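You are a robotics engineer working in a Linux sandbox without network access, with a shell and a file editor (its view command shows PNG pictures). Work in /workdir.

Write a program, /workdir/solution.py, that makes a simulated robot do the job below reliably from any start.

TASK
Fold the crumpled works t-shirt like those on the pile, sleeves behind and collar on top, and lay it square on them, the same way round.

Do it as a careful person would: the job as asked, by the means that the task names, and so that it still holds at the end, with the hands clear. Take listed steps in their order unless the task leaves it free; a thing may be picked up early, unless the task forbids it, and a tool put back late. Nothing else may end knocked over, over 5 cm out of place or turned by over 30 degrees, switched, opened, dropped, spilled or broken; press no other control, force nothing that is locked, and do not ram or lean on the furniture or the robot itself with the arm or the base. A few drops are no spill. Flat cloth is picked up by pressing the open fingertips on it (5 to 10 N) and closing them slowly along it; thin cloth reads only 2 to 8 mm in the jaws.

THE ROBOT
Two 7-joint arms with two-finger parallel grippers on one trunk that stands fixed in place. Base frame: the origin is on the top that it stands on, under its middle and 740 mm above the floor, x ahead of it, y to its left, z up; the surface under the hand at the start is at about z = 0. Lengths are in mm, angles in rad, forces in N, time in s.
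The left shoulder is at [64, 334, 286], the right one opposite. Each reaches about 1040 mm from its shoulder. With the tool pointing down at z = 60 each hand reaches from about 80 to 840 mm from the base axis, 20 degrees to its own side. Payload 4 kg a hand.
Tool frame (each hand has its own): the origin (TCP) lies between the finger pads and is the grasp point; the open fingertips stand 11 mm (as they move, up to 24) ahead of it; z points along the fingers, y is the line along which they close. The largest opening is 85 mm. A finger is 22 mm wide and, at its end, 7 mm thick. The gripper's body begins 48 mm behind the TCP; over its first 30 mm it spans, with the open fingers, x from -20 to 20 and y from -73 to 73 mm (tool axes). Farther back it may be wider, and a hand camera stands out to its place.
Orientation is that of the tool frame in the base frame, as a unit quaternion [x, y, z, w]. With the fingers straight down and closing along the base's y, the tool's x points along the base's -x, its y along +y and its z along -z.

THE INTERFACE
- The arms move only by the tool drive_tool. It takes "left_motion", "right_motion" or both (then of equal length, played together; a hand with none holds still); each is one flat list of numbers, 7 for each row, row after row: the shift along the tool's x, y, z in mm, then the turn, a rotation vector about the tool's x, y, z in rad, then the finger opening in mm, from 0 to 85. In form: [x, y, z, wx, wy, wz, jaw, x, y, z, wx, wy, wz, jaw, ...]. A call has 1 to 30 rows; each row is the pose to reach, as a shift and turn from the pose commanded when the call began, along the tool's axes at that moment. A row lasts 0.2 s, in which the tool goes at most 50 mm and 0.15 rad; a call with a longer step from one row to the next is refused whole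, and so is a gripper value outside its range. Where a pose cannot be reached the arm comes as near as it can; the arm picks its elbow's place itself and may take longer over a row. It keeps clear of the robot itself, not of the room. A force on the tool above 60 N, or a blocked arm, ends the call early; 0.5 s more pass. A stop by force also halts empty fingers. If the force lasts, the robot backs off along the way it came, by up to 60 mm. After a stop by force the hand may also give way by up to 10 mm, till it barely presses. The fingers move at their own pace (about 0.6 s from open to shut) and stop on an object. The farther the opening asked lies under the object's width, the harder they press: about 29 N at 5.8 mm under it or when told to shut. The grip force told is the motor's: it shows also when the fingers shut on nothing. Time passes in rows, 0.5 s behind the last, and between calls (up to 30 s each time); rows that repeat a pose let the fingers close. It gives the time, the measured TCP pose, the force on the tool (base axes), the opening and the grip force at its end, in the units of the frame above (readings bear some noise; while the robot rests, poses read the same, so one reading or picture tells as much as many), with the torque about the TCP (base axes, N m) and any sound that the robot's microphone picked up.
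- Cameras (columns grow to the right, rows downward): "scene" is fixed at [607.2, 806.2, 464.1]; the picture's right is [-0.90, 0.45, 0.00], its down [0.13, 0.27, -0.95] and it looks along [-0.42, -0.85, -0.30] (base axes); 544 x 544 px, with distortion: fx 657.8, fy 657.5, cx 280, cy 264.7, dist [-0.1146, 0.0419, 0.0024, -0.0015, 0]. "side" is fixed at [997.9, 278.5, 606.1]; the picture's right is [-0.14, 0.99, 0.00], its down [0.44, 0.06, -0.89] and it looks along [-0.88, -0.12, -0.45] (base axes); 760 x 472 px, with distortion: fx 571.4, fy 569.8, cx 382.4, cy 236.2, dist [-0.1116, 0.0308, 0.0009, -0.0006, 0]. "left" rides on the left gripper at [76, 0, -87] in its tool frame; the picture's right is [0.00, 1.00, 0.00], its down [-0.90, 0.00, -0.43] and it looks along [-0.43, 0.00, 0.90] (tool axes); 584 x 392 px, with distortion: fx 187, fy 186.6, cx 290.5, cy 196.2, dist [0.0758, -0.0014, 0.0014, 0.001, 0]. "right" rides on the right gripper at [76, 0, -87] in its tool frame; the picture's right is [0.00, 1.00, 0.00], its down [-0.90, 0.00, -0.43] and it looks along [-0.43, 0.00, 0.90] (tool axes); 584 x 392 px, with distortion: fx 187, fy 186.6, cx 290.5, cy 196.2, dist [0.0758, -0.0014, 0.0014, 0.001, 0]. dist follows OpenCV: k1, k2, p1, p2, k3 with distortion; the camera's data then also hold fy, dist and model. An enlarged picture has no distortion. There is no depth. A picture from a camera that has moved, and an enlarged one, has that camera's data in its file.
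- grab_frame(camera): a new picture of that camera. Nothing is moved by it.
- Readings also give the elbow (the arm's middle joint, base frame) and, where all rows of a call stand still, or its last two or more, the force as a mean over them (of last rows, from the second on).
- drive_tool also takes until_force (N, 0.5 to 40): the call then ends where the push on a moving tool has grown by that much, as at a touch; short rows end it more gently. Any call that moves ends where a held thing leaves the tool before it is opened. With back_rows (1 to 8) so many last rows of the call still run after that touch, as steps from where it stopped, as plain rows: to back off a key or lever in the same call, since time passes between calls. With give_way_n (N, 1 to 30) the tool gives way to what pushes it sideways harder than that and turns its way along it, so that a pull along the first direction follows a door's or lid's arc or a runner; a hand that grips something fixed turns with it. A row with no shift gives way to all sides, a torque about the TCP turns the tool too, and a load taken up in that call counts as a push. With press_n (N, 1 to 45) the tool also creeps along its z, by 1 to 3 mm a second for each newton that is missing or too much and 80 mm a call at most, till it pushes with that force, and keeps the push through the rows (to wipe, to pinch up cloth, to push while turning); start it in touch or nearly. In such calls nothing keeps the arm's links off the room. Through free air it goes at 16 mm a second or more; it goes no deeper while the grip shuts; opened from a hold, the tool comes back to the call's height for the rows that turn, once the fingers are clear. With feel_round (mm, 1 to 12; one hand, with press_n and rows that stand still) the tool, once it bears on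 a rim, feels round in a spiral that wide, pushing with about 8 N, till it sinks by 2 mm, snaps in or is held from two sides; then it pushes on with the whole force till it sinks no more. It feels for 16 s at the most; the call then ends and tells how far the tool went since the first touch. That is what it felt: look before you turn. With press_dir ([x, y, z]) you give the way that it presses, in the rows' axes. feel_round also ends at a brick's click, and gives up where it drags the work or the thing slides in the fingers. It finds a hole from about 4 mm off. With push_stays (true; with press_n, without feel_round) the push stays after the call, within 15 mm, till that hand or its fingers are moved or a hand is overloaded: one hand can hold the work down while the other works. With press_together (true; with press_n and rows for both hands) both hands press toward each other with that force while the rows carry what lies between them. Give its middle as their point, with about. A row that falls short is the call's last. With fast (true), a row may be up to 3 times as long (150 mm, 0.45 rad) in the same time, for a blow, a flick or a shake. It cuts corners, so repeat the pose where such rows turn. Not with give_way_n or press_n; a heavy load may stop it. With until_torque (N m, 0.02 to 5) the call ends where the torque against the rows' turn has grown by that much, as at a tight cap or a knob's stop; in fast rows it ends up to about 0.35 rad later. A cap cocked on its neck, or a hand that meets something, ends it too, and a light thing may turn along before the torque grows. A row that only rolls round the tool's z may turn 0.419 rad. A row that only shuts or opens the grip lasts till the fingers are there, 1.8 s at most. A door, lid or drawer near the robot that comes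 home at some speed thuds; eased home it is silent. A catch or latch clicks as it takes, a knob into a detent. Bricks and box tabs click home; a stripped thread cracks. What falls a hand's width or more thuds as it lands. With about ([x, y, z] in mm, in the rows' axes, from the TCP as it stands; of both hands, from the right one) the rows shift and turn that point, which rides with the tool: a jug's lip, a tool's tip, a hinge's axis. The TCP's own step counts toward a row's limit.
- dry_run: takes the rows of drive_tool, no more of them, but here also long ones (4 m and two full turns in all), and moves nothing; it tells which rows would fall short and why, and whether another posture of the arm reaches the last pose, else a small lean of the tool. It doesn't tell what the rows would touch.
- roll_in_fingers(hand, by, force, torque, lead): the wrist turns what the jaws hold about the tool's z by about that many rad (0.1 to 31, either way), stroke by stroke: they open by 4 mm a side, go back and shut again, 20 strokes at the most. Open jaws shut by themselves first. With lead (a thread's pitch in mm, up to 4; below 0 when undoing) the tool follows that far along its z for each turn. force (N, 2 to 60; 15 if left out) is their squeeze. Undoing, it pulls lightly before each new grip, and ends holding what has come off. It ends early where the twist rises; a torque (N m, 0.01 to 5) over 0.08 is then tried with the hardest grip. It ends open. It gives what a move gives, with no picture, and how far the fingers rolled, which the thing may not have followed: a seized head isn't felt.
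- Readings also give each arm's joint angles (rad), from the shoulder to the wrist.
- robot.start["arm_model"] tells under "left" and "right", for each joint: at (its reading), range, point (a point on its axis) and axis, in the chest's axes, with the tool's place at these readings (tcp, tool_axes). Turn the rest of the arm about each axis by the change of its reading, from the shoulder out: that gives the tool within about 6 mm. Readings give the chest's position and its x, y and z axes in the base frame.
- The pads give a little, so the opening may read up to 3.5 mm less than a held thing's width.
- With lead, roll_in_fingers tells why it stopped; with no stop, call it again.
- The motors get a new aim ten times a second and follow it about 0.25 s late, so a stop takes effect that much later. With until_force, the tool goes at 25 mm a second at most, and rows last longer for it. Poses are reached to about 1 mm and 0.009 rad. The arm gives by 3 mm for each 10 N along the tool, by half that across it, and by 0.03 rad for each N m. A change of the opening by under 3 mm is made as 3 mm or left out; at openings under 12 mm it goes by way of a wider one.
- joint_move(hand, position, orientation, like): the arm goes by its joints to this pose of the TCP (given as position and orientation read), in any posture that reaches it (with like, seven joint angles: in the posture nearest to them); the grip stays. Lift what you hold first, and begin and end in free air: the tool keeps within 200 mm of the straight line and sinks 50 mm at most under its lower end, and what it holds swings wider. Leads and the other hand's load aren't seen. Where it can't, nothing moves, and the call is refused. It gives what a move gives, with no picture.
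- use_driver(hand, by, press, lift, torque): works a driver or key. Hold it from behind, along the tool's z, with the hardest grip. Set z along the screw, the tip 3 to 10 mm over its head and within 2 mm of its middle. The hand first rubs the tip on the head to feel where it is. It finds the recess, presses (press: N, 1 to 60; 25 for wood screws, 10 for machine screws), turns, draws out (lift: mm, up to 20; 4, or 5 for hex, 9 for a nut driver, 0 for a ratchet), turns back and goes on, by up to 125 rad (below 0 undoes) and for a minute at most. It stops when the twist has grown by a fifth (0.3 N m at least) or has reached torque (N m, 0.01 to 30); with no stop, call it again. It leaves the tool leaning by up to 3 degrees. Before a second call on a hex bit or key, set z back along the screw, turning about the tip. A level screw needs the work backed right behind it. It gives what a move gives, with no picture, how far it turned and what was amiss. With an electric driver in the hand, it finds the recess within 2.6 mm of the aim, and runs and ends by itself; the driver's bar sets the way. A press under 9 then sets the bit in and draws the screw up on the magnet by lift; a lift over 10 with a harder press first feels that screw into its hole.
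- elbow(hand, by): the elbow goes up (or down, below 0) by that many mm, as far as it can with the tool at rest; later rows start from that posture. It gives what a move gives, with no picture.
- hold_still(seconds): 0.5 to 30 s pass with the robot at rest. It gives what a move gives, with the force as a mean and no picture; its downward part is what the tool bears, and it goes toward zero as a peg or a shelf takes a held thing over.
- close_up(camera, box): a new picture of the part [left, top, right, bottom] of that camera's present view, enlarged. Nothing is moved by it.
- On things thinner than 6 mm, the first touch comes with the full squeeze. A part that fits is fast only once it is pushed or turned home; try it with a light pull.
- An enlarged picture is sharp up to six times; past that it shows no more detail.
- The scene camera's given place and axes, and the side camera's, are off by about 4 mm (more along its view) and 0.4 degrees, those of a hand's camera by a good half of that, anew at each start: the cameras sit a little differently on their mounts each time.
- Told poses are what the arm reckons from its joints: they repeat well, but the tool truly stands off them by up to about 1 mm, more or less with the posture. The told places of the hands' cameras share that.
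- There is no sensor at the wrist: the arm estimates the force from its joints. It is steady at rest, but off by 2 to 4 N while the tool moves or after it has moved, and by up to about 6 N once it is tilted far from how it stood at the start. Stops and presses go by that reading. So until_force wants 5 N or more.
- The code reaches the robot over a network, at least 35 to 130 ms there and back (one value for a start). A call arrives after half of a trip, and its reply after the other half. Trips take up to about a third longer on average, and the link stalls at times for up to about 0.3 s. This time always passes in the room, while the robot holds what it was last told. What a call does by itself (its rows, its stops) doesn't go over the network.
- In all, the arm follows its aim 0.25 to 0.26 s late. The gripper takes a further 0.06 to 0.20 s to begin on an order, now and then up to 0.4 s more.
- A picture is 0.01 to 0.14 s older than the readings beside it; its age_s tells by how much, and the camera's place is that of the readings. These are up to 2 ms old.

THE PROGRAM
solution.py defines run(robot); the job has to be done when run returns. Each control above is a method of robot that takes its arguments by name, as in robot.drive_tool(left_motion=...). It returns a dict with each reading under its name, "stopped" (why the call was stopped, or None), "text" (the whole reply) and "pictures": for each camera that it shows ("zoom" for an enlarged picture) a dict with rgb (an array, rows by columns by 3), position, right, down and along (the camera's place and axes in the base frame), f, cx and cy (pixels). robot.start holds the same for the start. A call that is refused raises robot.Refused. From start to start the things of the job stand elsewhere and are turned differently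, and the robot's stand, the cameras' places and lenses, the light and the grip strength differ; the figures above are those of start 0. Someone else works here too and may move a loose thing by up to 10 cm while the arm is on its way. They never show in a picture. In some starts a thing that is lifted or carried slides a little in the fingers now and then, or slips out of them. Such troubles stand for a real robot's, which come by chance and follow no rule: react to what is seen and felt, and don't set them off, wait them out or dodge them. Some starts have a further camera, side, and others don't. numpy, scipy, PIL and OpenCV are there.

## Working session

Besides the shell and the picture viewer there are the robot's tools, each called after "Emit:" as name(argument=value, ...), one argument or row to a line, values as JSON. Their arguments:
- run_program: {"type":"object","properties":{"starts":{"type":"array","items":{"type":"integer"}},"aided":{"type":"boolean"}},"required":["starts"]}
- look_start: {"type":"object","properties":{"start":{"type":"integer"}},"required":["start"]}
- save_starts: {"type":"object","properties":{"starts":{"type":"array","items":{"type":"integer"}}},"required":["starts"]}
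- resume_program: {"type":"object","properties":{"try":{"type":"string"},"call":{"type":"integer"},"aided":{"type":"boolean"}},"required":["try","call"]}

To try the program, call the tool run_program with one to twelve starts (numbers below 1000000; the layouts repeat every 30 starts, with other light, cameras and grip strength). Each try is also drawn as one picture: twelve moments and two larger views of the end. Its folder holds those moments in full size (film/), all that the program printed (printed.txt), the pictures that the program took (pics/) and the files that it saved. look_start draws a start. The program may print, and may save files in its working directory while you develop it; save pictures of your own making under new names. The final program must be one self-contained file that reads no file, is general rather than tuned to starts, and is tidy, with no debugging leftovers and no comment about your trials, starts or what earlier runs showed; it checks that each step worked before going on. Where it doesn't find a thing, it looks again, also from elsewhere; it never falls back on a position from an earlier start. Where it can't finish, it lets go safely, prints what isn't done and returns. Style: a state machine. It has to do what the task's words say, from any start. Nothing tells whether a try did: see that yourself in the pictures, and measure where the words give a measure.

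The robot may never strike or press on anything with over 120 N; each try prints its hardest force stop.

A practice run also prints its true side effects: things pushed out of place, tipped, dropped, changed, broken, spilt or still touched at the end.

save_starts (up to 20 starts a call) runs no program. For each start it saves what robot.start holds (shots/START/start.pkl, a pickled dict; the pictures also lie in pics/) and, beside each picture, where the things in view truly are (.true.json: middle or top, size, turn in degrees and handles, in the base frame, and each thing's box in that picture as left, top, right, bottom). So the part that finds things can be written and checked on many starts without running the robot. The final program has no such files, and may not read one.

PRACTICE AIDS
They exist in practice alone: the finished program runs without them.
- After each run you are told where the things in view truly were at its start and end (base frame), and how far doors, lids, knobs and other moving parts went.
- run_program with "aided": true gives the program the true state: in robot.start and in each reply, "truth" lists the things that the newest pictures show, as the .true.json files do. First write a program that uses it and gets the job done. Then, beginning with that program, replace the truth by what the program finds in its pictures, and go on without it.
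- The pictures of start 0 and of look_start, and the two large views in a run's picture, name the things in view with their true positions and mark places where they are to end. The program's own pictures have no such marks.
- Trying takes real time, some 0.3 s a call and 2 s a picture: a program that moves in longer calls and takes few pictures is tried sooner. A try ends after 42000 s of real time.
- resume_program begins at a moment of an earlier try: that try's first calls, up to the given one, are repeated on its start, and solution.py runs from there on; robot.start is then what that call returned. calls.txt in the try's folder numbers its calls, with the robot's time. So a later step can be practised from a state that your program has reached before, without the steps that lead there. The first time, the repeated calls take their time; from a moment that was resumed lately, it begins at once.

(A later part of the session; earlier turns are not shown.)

```bash
cd /workdir; cat prog/c_job.py | head -420
```

```text
class Shirt:
    """The measures of the t-shirt, in mm."""

    HALF_BODY = 225.0
    DIAGONAL = 740.0          # between the pinches at a sleeve's tip and at the opposite corner of the hem
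    SPAN = 690.0              # between the pinches at the tips of both sleeves
    HEM_DROP = 495.0          # how far the hem hangs under the held sleeves
    PIT_TO_FOLD = 94.0        # from an armpit to the cross fold
    TOP_TO_FOLD = 191.0       # from the line between the sleeves' tips to the cross fold
    COLLAR_DROP = 371.0       # how far the collar hangs under the held cross fold
    SIDE_HOLDS = vec(22, 240)  # from the cross fold to the pinches on the side fold
    SLEEVE_DROP = 490.0       # how far the far sleeve hangs under the held side fold
    TWIST = 2.1               # from the side to which its bulk hangs to the camera of a hand that holds a tip, in rad


AHEAD, ACROSS = heading(0.0), heading(PI / 2)


class Job:
    """The state machine: each state does one step, checks it and gives the next state."""

    TIME_LIMIT = 520.0
    REFOLD_UNTIL = 400.0
    MISHAP_LIMIT = 8
    LAY_LIMIT = 3
    HANG_HEIGHT = 850.0
    SHOW_HEIGHT = 570.0
    HOME_TOLERANCE = 30.0
    CREASED = "the folded shirt is creased"

    def __init__(self, robot):
        self.body = Body(robot)
        self.arms = self.body.arms
        self.cameras = {camera: picture for camera, picture in robot.start["pictures"].items() if camera not in HANDS}
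        self.fixtures = [(LEVEL, 95)] + [(at_height(arm.shoulder, 0), 50) for arm in self.arms.values()]
        self.bench = self.logo = self.home = self.pile = None
        self.station = self.hem_at = self.fold_at = self.side_hands = None
        self.first_hand, self.first_way, self.twist = None, -0.5, Shirt.TWIST
        self.hung = self.span = self.drop = self.lobe_place = self.hem_hand = self.target = None
        self.pile_pushed = self.pile_placed = self.rough_hold = False
        self.poor_holds = self.missed_tips = self.lays = 0
        self.undone = ["the shirt is not folded and on the pile"]

    def run(self):
        state, mishaps = self.survey, 0
        while state:
            try:
                state = state()
            except (Mishap, self.body.robot.Refused) as mishap:
                print("Set back:", mishap)
                mishaps += 1
                closing = {self.give_up: self.finish, self.return_pile: self.retry_return, self.retry_return: self.finish, self.finish: None}
                state = closing.get(state, self.recover)
            late = self.body.reading["time"] > self.TIME_LIMIT or mishaps > self.MISHAP_LIMIT
            if late and state in (self.recover, self.pick_up, self.place_pile, self.take_lowest):
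                state = self.give_up
        print("Not done: " + "; ".join(self.undone) if self.undone else "The shirt lies folded on the pile.")

    # Room and reach

    def off_feet(self, points):
        """The distance from points on the bench to the robot's feet."""
        return np.min([length((points - centre)[..., :2]) - radius for centre, radius in self.fixtures], axis=0)

    def clear(self, points):
        """The distance from points on the bench to its edges and to the robot's feet."""
        return np.minimum(self.bench.inside(points), self.off_feet(points))

    def room(self, points):
        """The distance from points on the bench to the nearest edge or thing."""
        return np.minimum(self.clear(points), self.pile.outside(points))

    def lane(self, pile, shift):
        """How far a pile that slides by that shift passes from the robot's feet."""
        return min(pile.outside(np.linspace(centre, centre - shift, 8)).min() - radius for centre, radius in self.fixtures)

    def reach(self, hand, points):
        """How far points lie inside the region in which that hand can pinch upright."""
        own, other_one = (length((points - self.arms[h].shoulder)[..., :2]) for h in (hand, other(hand)))
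        return np.minimum.reduce([own - 245, 770 - own, 3 * (other_one - 105)])

    def ease(self, poses):
        """The least margin of these poses of the hands: of reach, and from the robot, the bench and its back panel."""
        margins, links = [], []
        for hand, wish in poses.items():
            axes, elbow, _, strain = self.arms[hand].stance(wish)
            starts, ends = self.arms[hand].links(wish[:3], axes, elbow)
            links.append((starts[:, None], ends[:, None]))
            margins += [np.min(gap(*links[-1], *Body.MAST) - Arm.RADII[:, None] - Body.MAST_RADII),
                        np.min(self.bench.off_panel(np.linspace(starts, ends, 5)) - Arm.RADII), 100 - 3000 * strain,
                        np.min(ends[2:6, 2] - Arm.RADII[2:6]), 300 * (2.9 - abs(wrap(wish[3] - self.arms[hand].outward(wish))))]
        if len(links) == 2:
            margins.append(np.min(gap(*links[0], links[1][0][:, 0], links[1][1][:, 0]) - Arm.RADII[:, None] - Arm.RADII))
        return min(margins)

    def ease_of(self, ways):
        """The least margin at the stops of these ways and halfway between them."""
        fine = [way + [(first + second) / 2 for first, second in zip(way, way[1:])] for way in ways.values()]
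        return min(self.ease(dict(zip(ways, poses))) for poses in zip(*fine))

    def easiest(self, hand, poses, enough):
        """The first of these poses that has enough margin beside the other arm as it stands, or else the best."""
        return max(poses, key=lambda wish: min(self.ease({hand: wish, other(hand): self.body.pose(other(hand))}), enough))

    def headroom(self, hand, points):
        """The margin of that hand when it holds something up at these points."""
        distance, nearest = length((points - self.arms[hand].shoulder)[..., :2]), np.interp(points[..., 2], [300, 500, 800], [150, 290, 400])
        return np.minimum.reduce([distance - nearest, 800 - distance, self.bench.before_panel(points) - 40, points[..., 0] - 150])

    def best_spot(self, margins, angles=(0.0,)):
        """The spot ahead of the robot, and the direction there, whose least margin is greatest."""
        points = Site(LEVEL, 0.0).at(*np.mgrid[200:601:10, -400:401:10].reshape(2, -1))
        merits = np.array([np.min(margins(points, heading(angle)), axis=0) for angle in angles])
        i, j = np.unravel_index(np.argmax(merits), merits.shape)
        return points[j], heading(angles[i])

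    def waiting(self, hand):
        """A pose out on the hand's own side."""
        poses = [pose(at_height(self.arms[hand].shoulder + distance * heading(SIDE[hand] * angle), 330), 0.0)
                 for distance, angle in ((390, 0.35), (390, 0.1), (350, -0.15), (310, -0.5))]
        return max(poses, key=lambda wish: min(self.ease({hand: wish}), 50))

    def raised(self, hand, height):
        """The hand's present pose, lifted to that height if it is lower."""
        return self.body.offset(hand, max(0, height - self.body.tip(hand)[2]) * UP)

    def hands_along(self, way):
        """The hands in their order along that direction."""
        return sorted(HANDS, key=lambda hand: self.arms[hand].shoulder @ way)

    def upright(self, hand, tip, closing, tilt=LEVEL):
        """A pose whose fingers close along the given direction."""
        return pose(tip, self.arms[hand].easier_yaw(tip, bearing(closing) + PI / 2), tilt)

    def facing(self, hand, tip, way, tilt=LEVEL):
        """A pose with the camera that way, as nearly as the wrist allows."""
        out = self.arms[hand].outward(tip)
        return pose(tip, out + np.clip(wrap(bearing(way) - out), -1.7, 1.7), tilt)

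    def dangling(self, hand, tip):
        """A pose that holds the shirt up, turned so that its bulk leads when it is trailed toward the hand's own side."""
        out = self.arms[hand].outward(tip)
        return pose(tip, out + np.clip(wrap(SIDE[hand] * PI / 2 + self.twist - out), -2.4, 2.4))

    def at_rim(self, hand, tip, outward):
        """A pose for a pinch at the cloth's rim: with the camera outward, unless something stands there."""
        poses = [self.facing(hand, tip, outward)]
        for tilt, angle in ((0, 0.7), (0.3, 0.7), (0.3, 1.4), (0.5, 1.4)):
            for way in map(heading, bearing(outward) + vec(angle, -angle)):
                poses.append(self.facing(hand, tip, way, -tilt * way))
        return self.easiest(hand, poses, 25)

    def can_pinch(self, hand, spot, outward):
        """Whether a spot at the cloth's rim lies free, within reach, and far enough from the other arm."""
        return (self.room(spot) > 35 and self.reach(hand, spot) > -25
                and self.ease({hand: self.at_rim(hand, spot, outward), other(hand): self.body.pose(other(hand))}) > 18)

    def overhead(self, hand, centre, wide_way, height=440.0):
        """A pose from which the hand's camera sees the bench round a point."""
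        wish = self.upright(hand, at_height(centre, height), wide_way)
        for _ in range(3):
            axes = self.arms[hand].stance(wish)[0]
            eye, sight = wish[:3] + axes @ (76, 0, -111), axes @ (-0.09, 0, 1)
            wish[:2] += 0.6 * (centre - eye + sight * eye[2] / sight[2])[:2]
        return wish

    def nearest_hand(self, point):
        return max((hand for hand in HANDS if hand not in self.body.holding), key=lambda hand: self.reach(hand, point))

    def fixed_views(self):
        return [self.body.view(camera) for camera in self.cameras]

    def show_place(self):
        """The fixed camera that best sees a shirt held out by both hands, and the site at which to hold it."""
        def margins(points, way):
            across, sight = np.cross(UP, way), view.place - points
            marks = [points + v * across + z * UP for v, z in ((-230, 70), (230, 70), (0, 300))]
            posts = []
            for post, radius in [(arm.shoulder, 70) for arm in self.arms.values()] + [(Body.MAST[0, 2], 35)]:
                share = ((view.place - post) @ way) / (sight @ way + 1e-3)
                aside = np.abs((view.place - post) @ across - share * (sight @ across))
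                posts.append(np.where((share > 0) & (share < 1), 48 + (aside - 240 * share - radius) / 4, 100))
            return [*(3 * self.headroom(hand, points + SIDE[hand] * 370 * across + self.SHOW_HEIGHT * UP) + 50 for hand in HANDS),
                    *map(view.inside, marks), *(self.pile.off_sight(view.place, mark) for mark in marks), *posts,
                    300 * (np.abs(unit(sight - 300 * UP) @ way) - 0.5), 50 + self.room(points) / 5,
                    75 - np.abs(points @ ACROSS) / 8 - 50 * abs(way @ ACROSS)]

        places = []
        for camera, picture in self.cameras.items():
            view = View(picture, self.body, camera)
            spot, way = self.best_spot(margins, np.arange(-0.8, 0.9, 0.1))
            places.append((min(margins(spot, way)) - 12 * (camera != "scene"), camera, Site(spot, bearing(way))))
        return max(places, key=lambda place: place[0])[1:]

    # The ways of the three drapes

    def spread_ways(self, site, span=Shirt.SPAN, drop=Shirt.HEM_DROP):
        """Lays the shirt down with its hem at the site, and ends with the sleeves as far apart as there is room."""
        high = drop + self.pile.top
        for last in np.arange(span / 2, 190, -25):
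            stops = [(span / 2, -10, high + 40, 0), (span / 2, -10, high, 0), (span / 2, 330, high - 330, 0.5), (last, 450, 75, 0.8)]
            ways = {hand: [pose(site.at(side * u, v, z), site.angle, tilt * site.v) for u, v, z, tilt in stops]
                    for side, hand in zip((-1, 1), self.hands_along(site.u))}
            if self.ease({hand: way[-1] for hand, way in ways.items()}) > 25:
                break
        return ways

    def half_fold_ways(self, site, span=2 * Shirt.HALF_BODY - 30):
        """Lays the shirt down collar first, so that its lower part comes to lie underneath and the fold at the site."""
        ways = {}
        for side, hand in zip((-1, 1), self.hands_along(site.u)):
            u = side * span / 2
            stops = [(411, Shirt.COLLAR_DROP + 50, 0.5), (406, Shirt.COLLAR_DROP + 12, 0.5), (331, Shirt.COLLAR_DROP - 65, 0.4),
                     (0, 12 + self.pile.surface(site.at(u, 0)), 0)]
            ways[hand] = [pose(site.at(u, v, z), site.angle, tilt * site.v) for v, z, tilt in stops]
        return ways

    def side_hold(self, site, u, v, z=0.0, tilt=0.0):
        """A pose on the side fold, with the camera along it and away from the robot."""
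        return pose(site.at(u, v, z), bearing(np.copysign(1, site.v @ AHEAD) * site.v), tilt * site.u)

    def side_fold_ways(self, pile, hands):
        """Lays the far sleeve and side on the pile, and the shirt's front back over them."""
        half = pile.width / 2
        stops = [(half - 226, 10, Shirt.SLEEVE_DROP + 55, 0), (half - 226, 10, Shirt.SLEEVE_DROP + 5, 0), (half + 33, 10, 280, 0.6),
                 (12, 4, 118, 0.6), (18 - half, 0, 26, 0.6)]
        return {hand: [self.side_hold(pile.site, u, v + along - pile.long / 2, pile.top + z, tilt) for u, v, z, tilt in stops]
                for along, hand in zip(Shirt.SIDE_HOLDS + (2, 5), hands)}

    def plan(self):
        """Chooses the nearest place for the pile at which both hands can do all three drapes; tells whether there is one."""
        def merit(ways, site):
            return min(self.ease_of(ways), self.clear(site.at(np.linspace(-1, 1, 5) * Shirt.HALF_BODY, 0)).min(), 25)

        def spread_merit(site):
            ways = self.spread_ways(site)
            first, second = (way[-1][:3] for way in ways.values())
            return min(merit(ways, site), self.off_feet(np.linspace(first, second, 25)).min(), length(first - second) - 430)

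        def lift(site):
            ways = self.side_fold_ways(pile, hands)
            return {hand: [*(self.side_hold(site, -pile.width / 2 - u, along - 22, z) for u, z in ((20, 0), (0, 0), (0, 300))), ways[hand][0]]
                    for along, hand in zip(Shirt.SIDE_HOLDS, hands)}

        best, home = -30.0, self.home
        for u, v in sorted(((u, v) for u in range(-450, 151, 25) for v in (0, 130, 170, 210, 250)), key=lambda at: abs(at[0]) + at[1]):
            pile, cost = home.shifted(u, v), (abs(u) + v) / 100 + 8 * bool(u or v)
            sides, hands = max((min(self.ease_of(self.side_fold_ways(pile.shifted(slack, 0), hands)) for slack in (-20, 20)), hands)
                               for hands in (HANDS, HANDS[::-1]))
            margin = min(sides, self.lane(home, v * home.site.v), self.lane(pile, -u * home.site.u), 25,
                         3 * (self.bench.before_panel(pile.site.at(0, pile.long / 2)) - 22))
            if margin - cost > best:
                spread, hem_at = max((spread_merit(pile.site.shifted(0, along)) - i, (0, along)) for i, along in enumerate((-171, -215, -260)))
                halve, fold_at = max((min(merit(self.half_fold_ways(site), site), self.ease_of(lift(site))) - i - j, (aside, along))
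                                     for i, aside in enumerate(range(-140, -341, -40)) for j, along in enumerate((-190, -215, -240))
                                     for site in [pile.site.shifted(aside, along)])
                if min(margin, spread, halve) - cost > best:
                    best = min(margin, spread, halve) - cost
                    self.station, self.hem_at, self.fold_at, self.side_hands = pile, hem_at, fold_at, hands
            if best > 25 - cost:
                break
        return best > -30

    # Steps that several states use

    def look_at_pile(self, either_way=False, hand=None):
        """Measures where the pile stands; gives the view."""
        site = self.pile.site
        hand = hand or self.nearest_hand(site.origin)
        for height, wide_way in ((420, site.v), (470, site.u)):
            self.body.move({hand: [self.overhead(hand, site.origin, wide_way, height)]}, jaw=85)
            view = self.body.view(hand)
            pile = self.pile.refit(view, either_way)
            if pile:
                self.pile = pile
                return view
        raise Mishap("the pile does not show where it was")

    def stroke(self, hand, start, way, shift, tilt, roll):
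        """The poses of a push in which the open fingertips skim the bench, so that they meet the lowest shirt of the pile."""
        wish, poses = self.upright(hand, start + 15 * tilt * way, np.cross(UP, way), tilt * way) + pose(LEVEL, roll), []
        for offset in (-24 * way, shift / 2, shift, shift - 35 * way):
            x, y, z = self.arms[hand].stance(wish + pose(offset, 0))[0][2]
            poses.append(wish + pose(offset + (4 + 11 * abs(x) + 49 * abs(y) + 13 * z) * UP, 0))
        rise = pose(UP - min(tilt, 0) * way, 0)
        return [poses[0] + 265 * rise, poses[0] + 90 * rise, *poses, poses[-1] + pose(265 * UP, 0)]

    def push_pile(self, goal, tolerance):
        """Slides the pile there with two fingertips at its side, and looks whether it has come."""
        body = self.body
        free = [hand for hand in HANDS if hand not in body.holding]
        idle = {hand: self.waiting(hand) if hand in free else body.pose(hand) for hand in HANDS}
        lag = 0.0
        for _ in range(5):
            pile, rest = self.pile, goal.origin - self.pile.site.origin
            if length(rest) < tolerance:
                return True
            legs = [(np.sign(rest @ axis) * axis, abs(rest @ axis), size / 2) for axis, size in ((goal.u, pile.width), (goal.v, pile.long))]
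            way, distance, half = max(legs, key=lambda leg: (self.lane(pile, leg[1] * leg[0]) > 0, leg[1]))
            aside = rest - distance * way
            start, shift = pile.site.origin - (half + 13) * way, distance * way + unit(aside) * min(length(aside), 0.1 * distance)
            near = min(free, key=lambda hand: length(start + shift / 2 - self.arms[hand].shoulder))
            strokes = [(hand, self.stroke(hand, start, way, shift + lag * way, tilt, roll)) for hand in free
                       for roll in (0, PI) for tilt in (0.4 * (way @ unit(pile.site.origin) > 0.3), 0, -0.12, -0.2)]
            hand, poses = max(strokes, key=lambda stroke: min(20, *(self.ease({**idle, stroke[0]: wish}) for wish in stroke[1])) + 35 * (stroke[0] == near))
            body.move({**{resting: [idle[resting]] for resting in free}, hand: [poses[0] + pose(130 * way + 40 * UP, 0), poses[0]]}, jaw=85)
            body.raise_elbows([hand])
            body.move({hand: poses[1:3]})
            try:
                body.move({hand: poses[3:5]}, step=22)
            finally:
                pile.site = Site(pile.site.origin + shift * np.clip((body.tip(hand) - start) @ way / distance, 0, 1), goal.angle)
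            body.move({hand: poses[5:]})
            body.raise_elbows([hand])
            self.look_at_pile(hand=hand)
            lag = np.clip(lag + (pile.site.origin - self.pile.site.origin) @ way, 0, 20)
        return length(goal.origin - self.pile.site.origin) < tolerance

    def loose_cloth(self, chart):
        """The largest piece of cloth on the bench beside the pile."""
        mask = chart.largest(chart.cloth & (self.pile.outside(chart.points) > 22) & (self.bench.inside(chart.points) > -20), 2500)
        if mask is None:
            raise Mishap("no cloth shows where the shirt should lie")
        return mask

    def pinch_tip(self, hand, guess, way):
        """Looks for the end of the lying cloth in that direction and pinches it; gives the hand's turn against the rim."""
        for _ in range(3):
            over = self.at_rim(hand, guess + 20 * way, way)
            self.body.move({hand: [over + pose(270 * (UP - over[4:]), 0)]}, jaw=85)
            chart = Map([self.body.view(hand)], Site(guess, bearing(way)), (-260, 240), (-190, 190))
            tip, inward = chart.outmost(self.loose_cloth(chart), way)
            spot = tip + 20 * inward
            if length(tip - guess) < 150 or self.room(tip) < 25:
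                if self.room(spot) < 25 or self.reach(hand, spot) < -60:
                    raise Mishap("the tip of the cloth lies out of reach")
                wish = self.at_rim(hand, spot, -inward)
                if self.body.pinch({hand: wish}, 45):
                    return wrap(wish[3] - bearing(-inward))
            guess = tip
        raise Mishap("the fingers got no hold of the tip")

    def lower_edge(self, view, site, long, top):
        """Places along a site's v axis, and how high over each the cloth ends that hangs from that height."""
        z, v = np.mgrid[10:top - 65:5, -long:long + 1:5]
        points = site.at(0 * v, v, z)
        colours, seen = view.read(points)
        blue = ndimage.binary_opening(is_blue(colours) & seen & (self.pile.off_sight(view.place, points) > 15))
        labels, count = ndimage.label(blue | ~seen & ndimage.binary_closing(blue, np.ones((1, 30))))
        if count == 0:
            raise Mishap("no shirt hangs from the hands")
        cloth = labels == 1 + np.argmax(np.bincount(labels.ravel())[1:])
        rows = np.where(cloth.any(0), cloth.argmax(0), len(z) - 1)
        sure = seen[np.maximum(rows - 2, 0), np.arange(len(rows))]
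        sure[[0, -1]] = True
        return v[0], np.interp(v[0], v[0, sure], z[rows[sure], 0])

    def between_hands(self):
        return length(self.body.tip("left") - self.body.tip("right"))

    def holds(self, site, u, z, places):
        """Poses of hands that hold the cloth out along a site's v axis. The older hold keeps its turn, lest it wind the cloth up."""
        older = self.body.holding[0]
        ways = {older: heading(self.body.pose(older)[3]), other(older): site.u - SIDE[older] * site.v}
        return {hand: self.facing(hand, site.at(u, v, z), ways[hand]) for hand, v in places.items()}

    @staticmethod
    def ways_of(stops):
        return {hand: [stop[hand] for stop in stops] for hand in HANDS}

    def stretch(self, longest):
        """Draws the held cloth taut; gives the distance between the hands then."""
        left, right = map(self.body.tip, HANDS)
        pull = unit(left - right) * (longest - length(left - right)) / 2
        self.body.feel({hand: [self.body.offset(hand, SIDE[hand] * pull)] for hand in HANDS}, 6)
        return self.between_hands()

    def hang_up(self, holder):
        """Lifts the shirt over the bench, out of the way of the pile and of the other arm."""
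        body, idle = self.body, other(holder)
        spot, _ = self.best_spot(lambda points, _: [
            self.bench.inside(points), self.headroom(holder, points + self.HANG_HEIGHT * UP) + 50,
            (length(points - at_height(self.arms[holder].shoulder, 0)) - 420) / 3,
            *(pile.outside(points) / 3 for pile in (self.pile, self.station)), length(points - at_height(self.arms[idle].shoulder, 0)) / 8])
        top = self.dangling(holder, spot + self.HANG_HEIGHT * UP)
        steps = [self.raised(holder, 200), top - pose(300 * UP, 0), top] if length(top[:3] - body.tip(holder)) > 40 else [top]
        body.move({holder: steps, idle: [self.raised(idle, 200), self.waiting(idle)]}, jaw=85)

    def lift_hands(self, height, jaw=None):
        """Raises both hands. One that the other arm hems in first draws back from that arm, or else goes by its joints."""
        body = self.body
        for hand in HANDS:
            away = at_height(body.tip(hand) - self.arms[other(hand)].shoulder, 0)
            if length(away) < 200:
                back = pose(90 * unit(away), 0)
                try:
                    body.move({hand: [body.pose(hand) + back + pose(15 * UP, 0), self.raised(hand, height) + back]})
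                except Mishap:
                    body.swing(hand, self.raised(hand, height) + 2 * back)
        body.move({hand: [self.raised(hand, height)] for hand in HANDS}, jaw=jaw)

    def look_down(self, hand, centre, wide_way):
        """Lifts both open hands off the cloth and looks at it with one."""
        body, idle = self.body, other(hand)
        clear = {h: body.offset(h, 130 * UP - 30 * body.tool(h)[1][:, 2]) for h in HANDS}
        body.move({hand: [clear[hand], self.overhead(hand, centre, wide_way)], idle: [clear[idle], self.waiting(idle)]}, jaw=85)
        body.raise_elbows()
        return body.view(hand)

    # States

    def survey(self):
        """Finds the pile, its height and the bench's edges."""
        body = self.body
        body.move({hand: [body.offset(hand, (500 - body.tip(hand)[2]) * UP)] for hand in HANDS})
        views = self.fixed_views()
        for angles in ((-0.3, 0.5), (1.3,), (2.1,)):
            for hand in HANDS:
```

```bash
cd /workdir; sed -n 420,790p prog/c_job.py
```

```text
            for hand in HANDS:
                for angle in SIDE[hand] * vec(*angles):
                    body.swing(hand, pose(at_height(self.arms[hand].shoulder + 370 * heading(angle), 540), angle, 0.3 * heading(angle)))
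                    views.append(body.view(hand))
            self.pile = Pile.search(views)
            if self.pile:
                break
        else:
            self.undone.append("no pile was found")
            return self.finish
        self.look_at_pile(either_way=True)
        site = self.pile.site
        hand = self.nearest_hand(site.origin)
        wish = self.upright(hand, site.at(0, 0, 100), site.u)
        body.move({hand: [wish + pose(200 * UP, 0), wish]}, jaw=0)
        if body.feel({hand: [wish - pose(90 * UP, 0)]}, 6):
            self.pile.top = body.tip(hand)[2]
        body.move({hand: [wish + pose(200 * UP, 0)]}, jaw=85)
        view = self.look_at_pile()
        self.bench, self.logo, self.home = Bench(view, self.pile), Logo(view, self.pile), self.pile.shifted(0, 0)
        if not self.plan():
            self.undone.append("there is no place for the pile at which both hands reach it")
            return self.finish
        self.first_hand = self.hands_along(self.pile.site.u)[0]
        for hand in HANDS:
            body.swing(hand, self.waiting(hand) + pose(190 * UP, 0))
        return self.make_room

    def make_room(self):
        """Slides a pile that stands too near the robot farther out, while no shirt hangs in the way of the push."""
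        home, station = self.home.site, self.station.site
        if unit(station.origin - home.origin) @ unit(home.origin) > 0.8:
            self.pile_pushed = True
            if not self.push_pile(station, 24):
                raise Mishap("the pile does not come to its working place")
        return self.pick_up

    def pick_up(self):
        """Pinches the lying shirt at a tip of its rim."""
        body, hand, site = self.body, self.first_hand, self.pile.site
        spot, _ = self.best_spot(lambda points, _: [self.room(points), 360 - points @ AHEAD, *(self.reach(h, points) for h in HANDS)])
        body.move({hand: [self.overhead(hand, spot, site.u)], other(hand): [self.waiting(other(hand))]}, jaw=85)
        chart = Map([body.view(hand), body.view(other(hand)), *self.fixed_views()], Site(LEVEL, 0.0), (-100, 800), (-700, 700), 4.0, 15.0)
        mask = self.loose_cloth(chart)
        ways = map(heading, site.angle + self.first_way + vec(0, 0.5, -0.5, 1.0, -1.0, 1.7, -1.7, 2.5, -2.5))
        tips = [(tip, way) for way in ways for tip, inward in [chart.outmost(mask, way)] if self.can_pinch(hand, tip + 20 * inward, -inward)]
        if not tips:
            self.first_hand = other(hand)
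            raise Mishap("the shirt lies out of reach")
        self.missed_tips += 1
        self.twist = Shirt.TWIST + self.pinch_tip(hand, *tips[(self.missed_tips - 1) % len(tips)])
        self.missed_tips = 0
        return self.take_lowest if self.pile_placed else self.place_pile

    def place_pile(self):
        """With the shirt hung up, checks that the pile is still at home and slides it to where it is worked on."""
        self.hang_up(*self.body.holding)
        self.look_at_pile()
        if not self.pile_pushed and length(self.pile.site.origin - self.home.site.origin) > 25:
            self.home = self.pile.shifted(0, 0)
            self.plan()
        self.pile_pushed = True
        if not self.push_pile(self.station.site, 24):
            raise Mishap("the pile does not come to its working place")
        self.pile_placed = True
        return self.take_lowest

    def hanging_length(self, holder):
        """Measures with the other hand's camera, held low and level, how far the shirt hangs from this one."""
        body, hand = self.body, other(holder)
        top, arm = body.tip(holder), self.arms[hand]
        ways = map(heading, bearing(top - arm.shoulder - 300 * AHEAD) + vec(0, -0.3, 0.3, -0.6, 0.6, -0.9, 0.9))
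        poses = [self.upright(hand, at_height(top - 380 * way, 130), way, 0.9 * way) for way in ways]
        body.move({hand: [self.easiest(hand, [p for p in poses if arm.stance(p)[0][:, 2] @ unit(p[4:]) > 0.6] or poses, 40)]})
        for height in (top[2], top[2] - 300):
            if height < top[2]:
                body.move({holder: [self.dangling(holder, at_height(top, height))]}, rest=3)
            view = body.view(hand)
            with suppress(Mishap):
                return height - self.lower_edge(view, Site(top, bearing(top - view.place)), 150, height)[1].min()
        raise Mishap("no shirt hangs from the hand")

    def take_lowest(self):
        """Hangs the shirt from one hand, trails its lowest tip on the bench and pinches that with the other."""
        body = self.body
        holder, = body.holding
        taker = other(holder)
        self.hang_up(holder)
        self.hung = min(self.hanging_length(holder), Shirt.DIAGONAL + 50)

        def trail(points, way):
            return points - 160 * way + (self.hung + 85) * UP, points + 390 * way + max(self.hung - 270, 130) * UP

        spot, way = self.best_spot(lambda points, way: [
            self.room(points), self.room(points + 130 * way), self.reach(taker, points) + 70,
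            *(np.minimum(self.headroom(holder, tip) + 60, self.bench.before_panel(tip) - 20) for tip in trail(points, way)),
            length(points - 160 * way - at_height(self.arms[taker].shoulder, 0)) - 140], SIDE[holder] * np.arange(0.9, 2.0, 0.1))
        start, end = trail(spot, way)
        start = self.dangling(holder, start)
        body.move({taker: [self.waiting(taker)]})
        body.move({holder: [start]}, step=30, rest=2)
        body.raise_elbows([holder], slack=True)
        body.move({holder: [pose(end, start[3] + self.arms[holder].outward(end) - self.arms[holder].outward(start))]})
        body.raise_elbows()
        self.pinch_tip(taker, spot, -way)
        return self.drop_one_hold if self.rough_hold else self.examine

    def examine(self):
        """Draws the shirt taut before a fixed camera; its lower edge tells what the hands hold."""
        body, width = self.body, self.between_hands()
        camera, site = self.show_place()
        tops = self.holds(site, 0, self.SHOW_HEIGHT, {hand: SIDE[hand] * width / 2 for hand in HANDS})
        body.move({hand: [self.raised(hand, 250), top] for hand, top in tops.items()})
        body.raise_elbows(slack=True)
        self.span = self.stretch(Shirt.DIAGONAL + 70) - 15
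        v, edge = self.lower_edge(body.view(camera), site, 380, self.SHOW_HEIGHT)
        drops = self.SHOW_HEIGHT - edge

        def lowest(band):
            ends = dict(zip(HANDS, v[drops > drops.max() - band][[-1, 0]]))
            return ends, {hand: drops.max() - np.interp(end + 50 * SIDE[hand], v, drops) for hand, end in ends.items()}

        ends, rises = lowest(100)
        if self.span > Shirt.SPAN - 90 and drops.max() > Shirt.HEM_DROP - 35 and ends["left"] - ends["right"] > 375 and min(rises.values()) > 170:
            self.drop = np.median(drops[drops > drops.max() - 45])
            return self.spread
        ends, rises = lowest(45)
        gentle, steep = sorted(HANDS, key=rises.get)
        if self.span > Shirt.SPAN - 50 and rises[gentle] < 120 and rises[steep] > 145:
            self.drop, self.lobe_place, self.hem_hand = drops.max(), ends[steep] - 35 * SIDE[steep], steep
            return self.take_sleeve
        return self.drop_one_hold

    def drop_one_hold(self):
        """Lets the shirt swing down, to start over: from the older hold, turned another way, if that seems to be on a tip."""
        body = self.body
        self.poor_holds += 1
        older, newer = body.holding
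        hand = older
        if self.hung > Shirt.DIAGONAL - 80 and self.poor_holds % 3 and not self.rough_hold:
            hand, self.twist = newer, self.twist + 2 * PI / 3
        self.rough_hold = False
        spot, _ = self.best_spot(lambda points, _: [self.room(points) - 40, *(self.headroom(h, points + self.SHOW_HEIGHT * UP) for h in HANDS)])
        body.move(self.ways_of([self.holds(Site(spot, 0.0), 0, self.SHOW_HEIGHT, {hand: SIDE[hand] * 240, other(hand): -SIDE[hand] * 30})]))
        body.let_go([hand])
        return self.take_lowest

    def take_sleeve(self):
        """With the diagonal held, trails the free sleeve on the bench; the hand that has the hem changes to it."""
        body, hem_hand, sleeve_hand = self.body, self.hem_hand, other(self.hem_hand)
        places = {hand: SIDE[hand] * self.span / 2 - self.lobe_place for hand in HANDS}
        stops = [(55, self.drop + 30), (-90, self.drop - 55), (-160, self.drop - 130)]

        def margins(points, way):
            across = np.cross(UP, way)
            tips = [(hand, points + u * way + v * across + z * UP) for hand, v in places.items() for u, z in stops]
            return [self.room(points + 30 * way), self.room(points - 120 * way), self.reach(hem_hand, points) + 40,
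                    self.bench.inside(points - 160 * way + places[sleeve_hand] * across) + 230,
                    *(np.minimum(self.headroom(hand, tip) + 100, self.bench.before_panel(tip) - 20) for hand, tip in tips)]

        spot, way = self.best_spot(margins, np.arange(-0.2, 0.21, 0.1))
        site = Site(spot, bearing(way))
        ways = self.ways_of([self.holds(site, u, z, places) for u, z in stops])
        body.move({hand: way[:1] for hand, way in ways.items()}, step=32)
        ways[hem_hand] += self.holds(site, -175, 70, {hem_hand: places[hem_hand] - 50 * SIDE[hem_hand]}).values()
        ways[sleeve_hand] += self.holds(site, -160, self.drop - 150, {sleeve_hand: places[sleeve_hand] - 100 * SIDE[sleeve_hand]}).values()
        body.move({hand: way[1:] for hand, way in ways.items()}, step=32)
        body.let_go([hem_hand])
        body.move({hem_hand: [body.offset(hem_hand, 120 * UP)]})
        self.pinch_tip(hem_hand, spot + 25 * way, unit(way + 0.45 * SIDE[hem_hand] * site.v))
        return self.examine

    def spread(self):
        """Lays the shirt over the pile by its sleeves."""
        body, ways = self.body, self.spread_ways(self.pile.site.shifted(*self.hem_at), self.span, self.drop)
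        body.move({hand: way[:1] for hand, way in ways.items()}, rest=2)
        body.raise_elbows()
        body.move({hand: way[1:] for hand, way in ways.items()}, step=40)
        body.let_go(HANDS)
        return self.fold_across

    def find_seams(self, views, site):
        """The places on the side seams, under the armpits, where the cross fold ends."""
        chart = Map(views, site, (-380, 380), (0, 560))
        shirt, v, seams = chart.largest(chart.cloth, 100000), chart.v[:, 0], []
        if shirt is None:
            raise Mishap("the shirt does not lie open")
        for side in (-1, 1):
            outward = side * chart.u
            edge = np.where(~shirt & (outward > 100), outward, 380).min(1)
            waist = np.median(edge[np.abs(v - 260) < 30])
            by_top = np.median(np.where(shirt, chart.v, 0).max(0)[np.abs(outward[0] - 170) < 40]) - Shirt.TOP_TO_FOLD
            by_pit = min(v[(v > 270) & (edge > waist + 45)] - Shirt.PIT_TO_FOLD, default=by_top)
            fold = by_top + np.clip(by_pit - by_top, -25, 25) / 2
            if fold < 150 or not self.pile.width / 2 + 22 < waist < 310:
                raise Mishap("the shirt does not lie open")
            seams.append(site.at(side * (np.median(edge[np.abs(v - fold) < 20]) - 14), fold))
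        return seams

    def fold_across(self):
        """Lifts the shirt by its side seams and lays it down with its lower part underneath."""
        body, site, fold = self.body, self.pile.site.shifted(*self.hem_at), self.pile.site.shifted(*self.fold_at)
        hands = self.hands_along(site.u)
        for _ in range(3):
            body.move({hand: [body.offset(hand, 70 * UP - 110 * site.v), pose(site.at(u, 200, 290), site.angle)]
                       for hand, u in zip(hands, (-230, 150))}, jaw=85)
            body.raise_elbows()
            seams = self.find_seams([body.view(hand) for hand in hands], site)
            if body.pinch({hand: pose(seam, site.angle) for hand, seam in zip(hands, seams)}, 50):
                break
        else:
            raise Mishap("the fingers got no hold of the side seams")
        ways = self.half_fold_ways(fold, min(length(seams[0] - seams[1]), 400))
        body.move({hand: [body.offset(hand, 280 * UP), way[0]] for hand, way in ways.items()})
        ways = self.half_fold_ways(fold, self.stretch(2 * Shirt.HALF_BODY + 5))
        body.move({hand: way[1:] for hand, way in ways.items()})
        body.let_go(HANDS, 40)
        return self.take_side

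    def find_side_fold(self, view, site):
        """Checks the halved shirt; gives where its side fold meets the cross fold, and by how much it is longer than the pile."""
        hands = self.hands_along(site.u)
        middle = self.logo.find(view, site.shifted(0, self.pile.long / 2 - 20), self.pile.surface)
        if middle is None:
            self.first_hand, self.first_way = hands[1], PI
            raise Mishap("the shirt does not lie front up")
        u, v = site.of(middle.origin)
        u -= self.pile.width / 2
        chart = Map([view], site, (u - 12, u + 12), (-90, 200), height=self.pile.surface)
        fold = chart.v[chart.largest(chart.cloth)].min() if chart.cloth.any() else v
        excess = v - fold - 2 - self.pile.long / 2
        if (not -26 < excess < 34 or abs(middle.angle - site.angle) > 0.19) and self.body.reading["time"] < self.REFOLD_UNTIL:
            self.first_hand, self.first_way = hands[0], PI
            raise Mishap("the cross fold lies at the wrong place")
        return u, fold, excess

    def pinch_side_fold(self, site, u, v, z):
        """Pinches a side fold with both hands, given where it meets the cross fold; tells whether they hold it."""
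        spots = {hand: self.side_hold(site, u, v + along, z) for hand, along in zip(self.side_hands, Shirt.SIDE_HOLDS)}
        self.body.move({hand: [spot + pose(250 * UP, 0)] for hand, spot in spots.items()})
        return self.body.pinch(spots, 50)

    def take_side(self):
        """Takes the halved shirt by the line on which its near side is to fold."""
        site = self.pile.site.shifted(*self.fold_at)
        for _ in range(3):
            u, fold, excess = self.find_side_fold(self.look_down(self.side_hands[1], site.at(-50, 150), site.u), site)
            if self.pinch_side_fold(site, u, fold, 0):
                self.target, self.lays = self.pile.shifted(0, np.clip(2 - 0.4 * excess, -12, 14)), 0
                return self.fold_sides
        raise Mishap("the fingers got no hold of the side fold")

    def fold_sides(self):
        """Lifts the shirt by its side fold and lays it on the pile with both sides and sleeves behind."""
        body, ways = self.body, self.side_fold_ways(self.target, self.side_hands)
        body.move({hand: [body.offset(hand, 300 * UP), way[0]] for hand, way in ways.items()}, rest=3)
        body.raise_elbows()
        body.move({hand: way[1:] for hand, way in ways.items()}, step=30)
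        body.let_go(HANDS, 28)
        body.move({hand: [body.offset(hand, -50 * body.tool(hand)[1][:, 2])] for hand in HANDS}, step=25)
        self.lays += 1
        return self.inspect

    def flaws(self, view):
        """What a view from above shows to be wrong with the folded shirt."""
        site, height = self.pile.site, self.pile.top + 28
        middle = self.logo.find(view, site, height)
        if middle is None:
            return ["the shirt's front does not show on the pile"]
        chart = Map([view], site, (-240, 240), (-280, 280), height=height)
        u, v = middle.of(chart.points)
        printed, neck = (v > -85) & (v < 55), (np.abs(u) < 55) & (v > 100)
        plain = (np.abs(u) < 108) & (v > -150) & (v < 128) & ~printed & ~neck
        cloth = chart.largest(ndimage.binary_opening(chart.cloth, iterations=2))
        checks = {"the shirt lies askew on the pile": np.abs(site.of(middle.origin)).max() > 25 or abs(middle.angle - site.angle) > 0.19,
                  "the shirt sticks out over the pile": cloth is not None and self.pile.outside(chart.points[cloth]).max() > 28,
                  self.CREASED: chart.creases(plain) > 0.14}
        return [flaw for flaw, found in checks.items() if found]

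    def inspect(self):
        """Compares the folded shirt with the pile under it. A flawed one is laid again, a misshapen one then folded anew."""
        site = self.pile.site
        flaws = self.flaws(self.look_down(self.side_hands[1], site.origin, site.v))
        if flaws and self.lays < self.LAY_LIMIT:
            print("To be laid again:", "; ".join(flaws))
            return self.retake_side
        if set(flaws) - {self.CREASED} and self.body.reading["time"] < self.REFOLD_UNTIL:
            print("To be folded again:", "; ".join(flaws))
            return self.lift_off
        self.undone = flaws
        return self.return_pile

    def retake_side(self):
        """Takes the folded shirt by the side fold that the hands have just let go of."""
        target = self.target
        for inside in (4, 14, 24):
            if self.pinch_side_fold(target.site, inside - target.width / 2, 3 - target.long / 2, target.top + 12):
                return self.fold_sides
        self.lays = self.LAY_LIMIT
        return self.inspect

    def lift_off(self):
        """Takes a badly folded shirt off the pile, by its collar if it can."""
        site = self.pile.site
        hand, idle = self.hands_along(site.u)
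        self.body.move({idle: [self.waiting(idle)]})
        for u, v in ((-70, 145), (-100, 100), (-110, 20)):
            spot = self.facing(hand, site.at(u, v, self.pile.top + 10), -site.u)
            self.body.move({hand: [spot + pose(200 * UP, 0)]})
            if self.body.pinch({hand: spot}, 55):
                self.rough_hold = True
                return self.place_pile
        self.undone = ["the shirt lies on the pile, but is not folded neatly"]
        return self.return_pile

    def recover(self):
        """Goes on from one hand that still has the shirt, or else from the shirt as it lies."""
        body = self.body
        if self.home is None:
            return self.survey
        body.holding = [hand for hand in body.holding if body.has_cloth(hand)][-1:]
        free = [hand for hand in HANDS if hand not in body.holding]
        body.let_go(free)
        self.lift_hands(250)
        body.raise_elbows(free)
        if not body.holding:
            return self.pick_up
        return self.take_lowest if self.pile_placed else self.place_pile

    def give_up(self):
        """Puts the shirt down on the bench."""
        body = self.body
        if body.holding:
            spot, _ = self.best_spot(lambda points, _: [self.room(points)])
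            body.let_go(body.holding[1:] or [other(body.holding[0])])
            hand, = body.holding
            body.move({other(hand): [self.waiting(other(hand))], hand: [self.facing(hand, spot + 600 * UP, AHEAD)]})
            body.move({hand: [self.facing(hand, spot + 110 * UP, AHEAD)]})
            body.let_go([hand])
        return self.return_pile if self.home else self.finish

    def return_pile(self):
        """Slides the pile back to where it stood."""
        self.pile_pushed = not self.push_pile(self.home.site, self.HOME_TOLERANCE)
        return self.finish

    def retry_return(self):
        """Lifts the hands from a stroke that went wrong, and looks where the pile stands before it pushes on."""
        self.lift_hands(330, jaw=85)
        self.look_at_pile()
        return self.return_pile()

    def finish(self):
        """Opens the hands and lifts them clear."""
        if self.pile_pushed:
            self.undone.append("the pile is not back in its place")
        self.body.holding = []
        self.lift_hands(330, jaw=85)
        return None


def run(robot):
    Job(robot).run()
```

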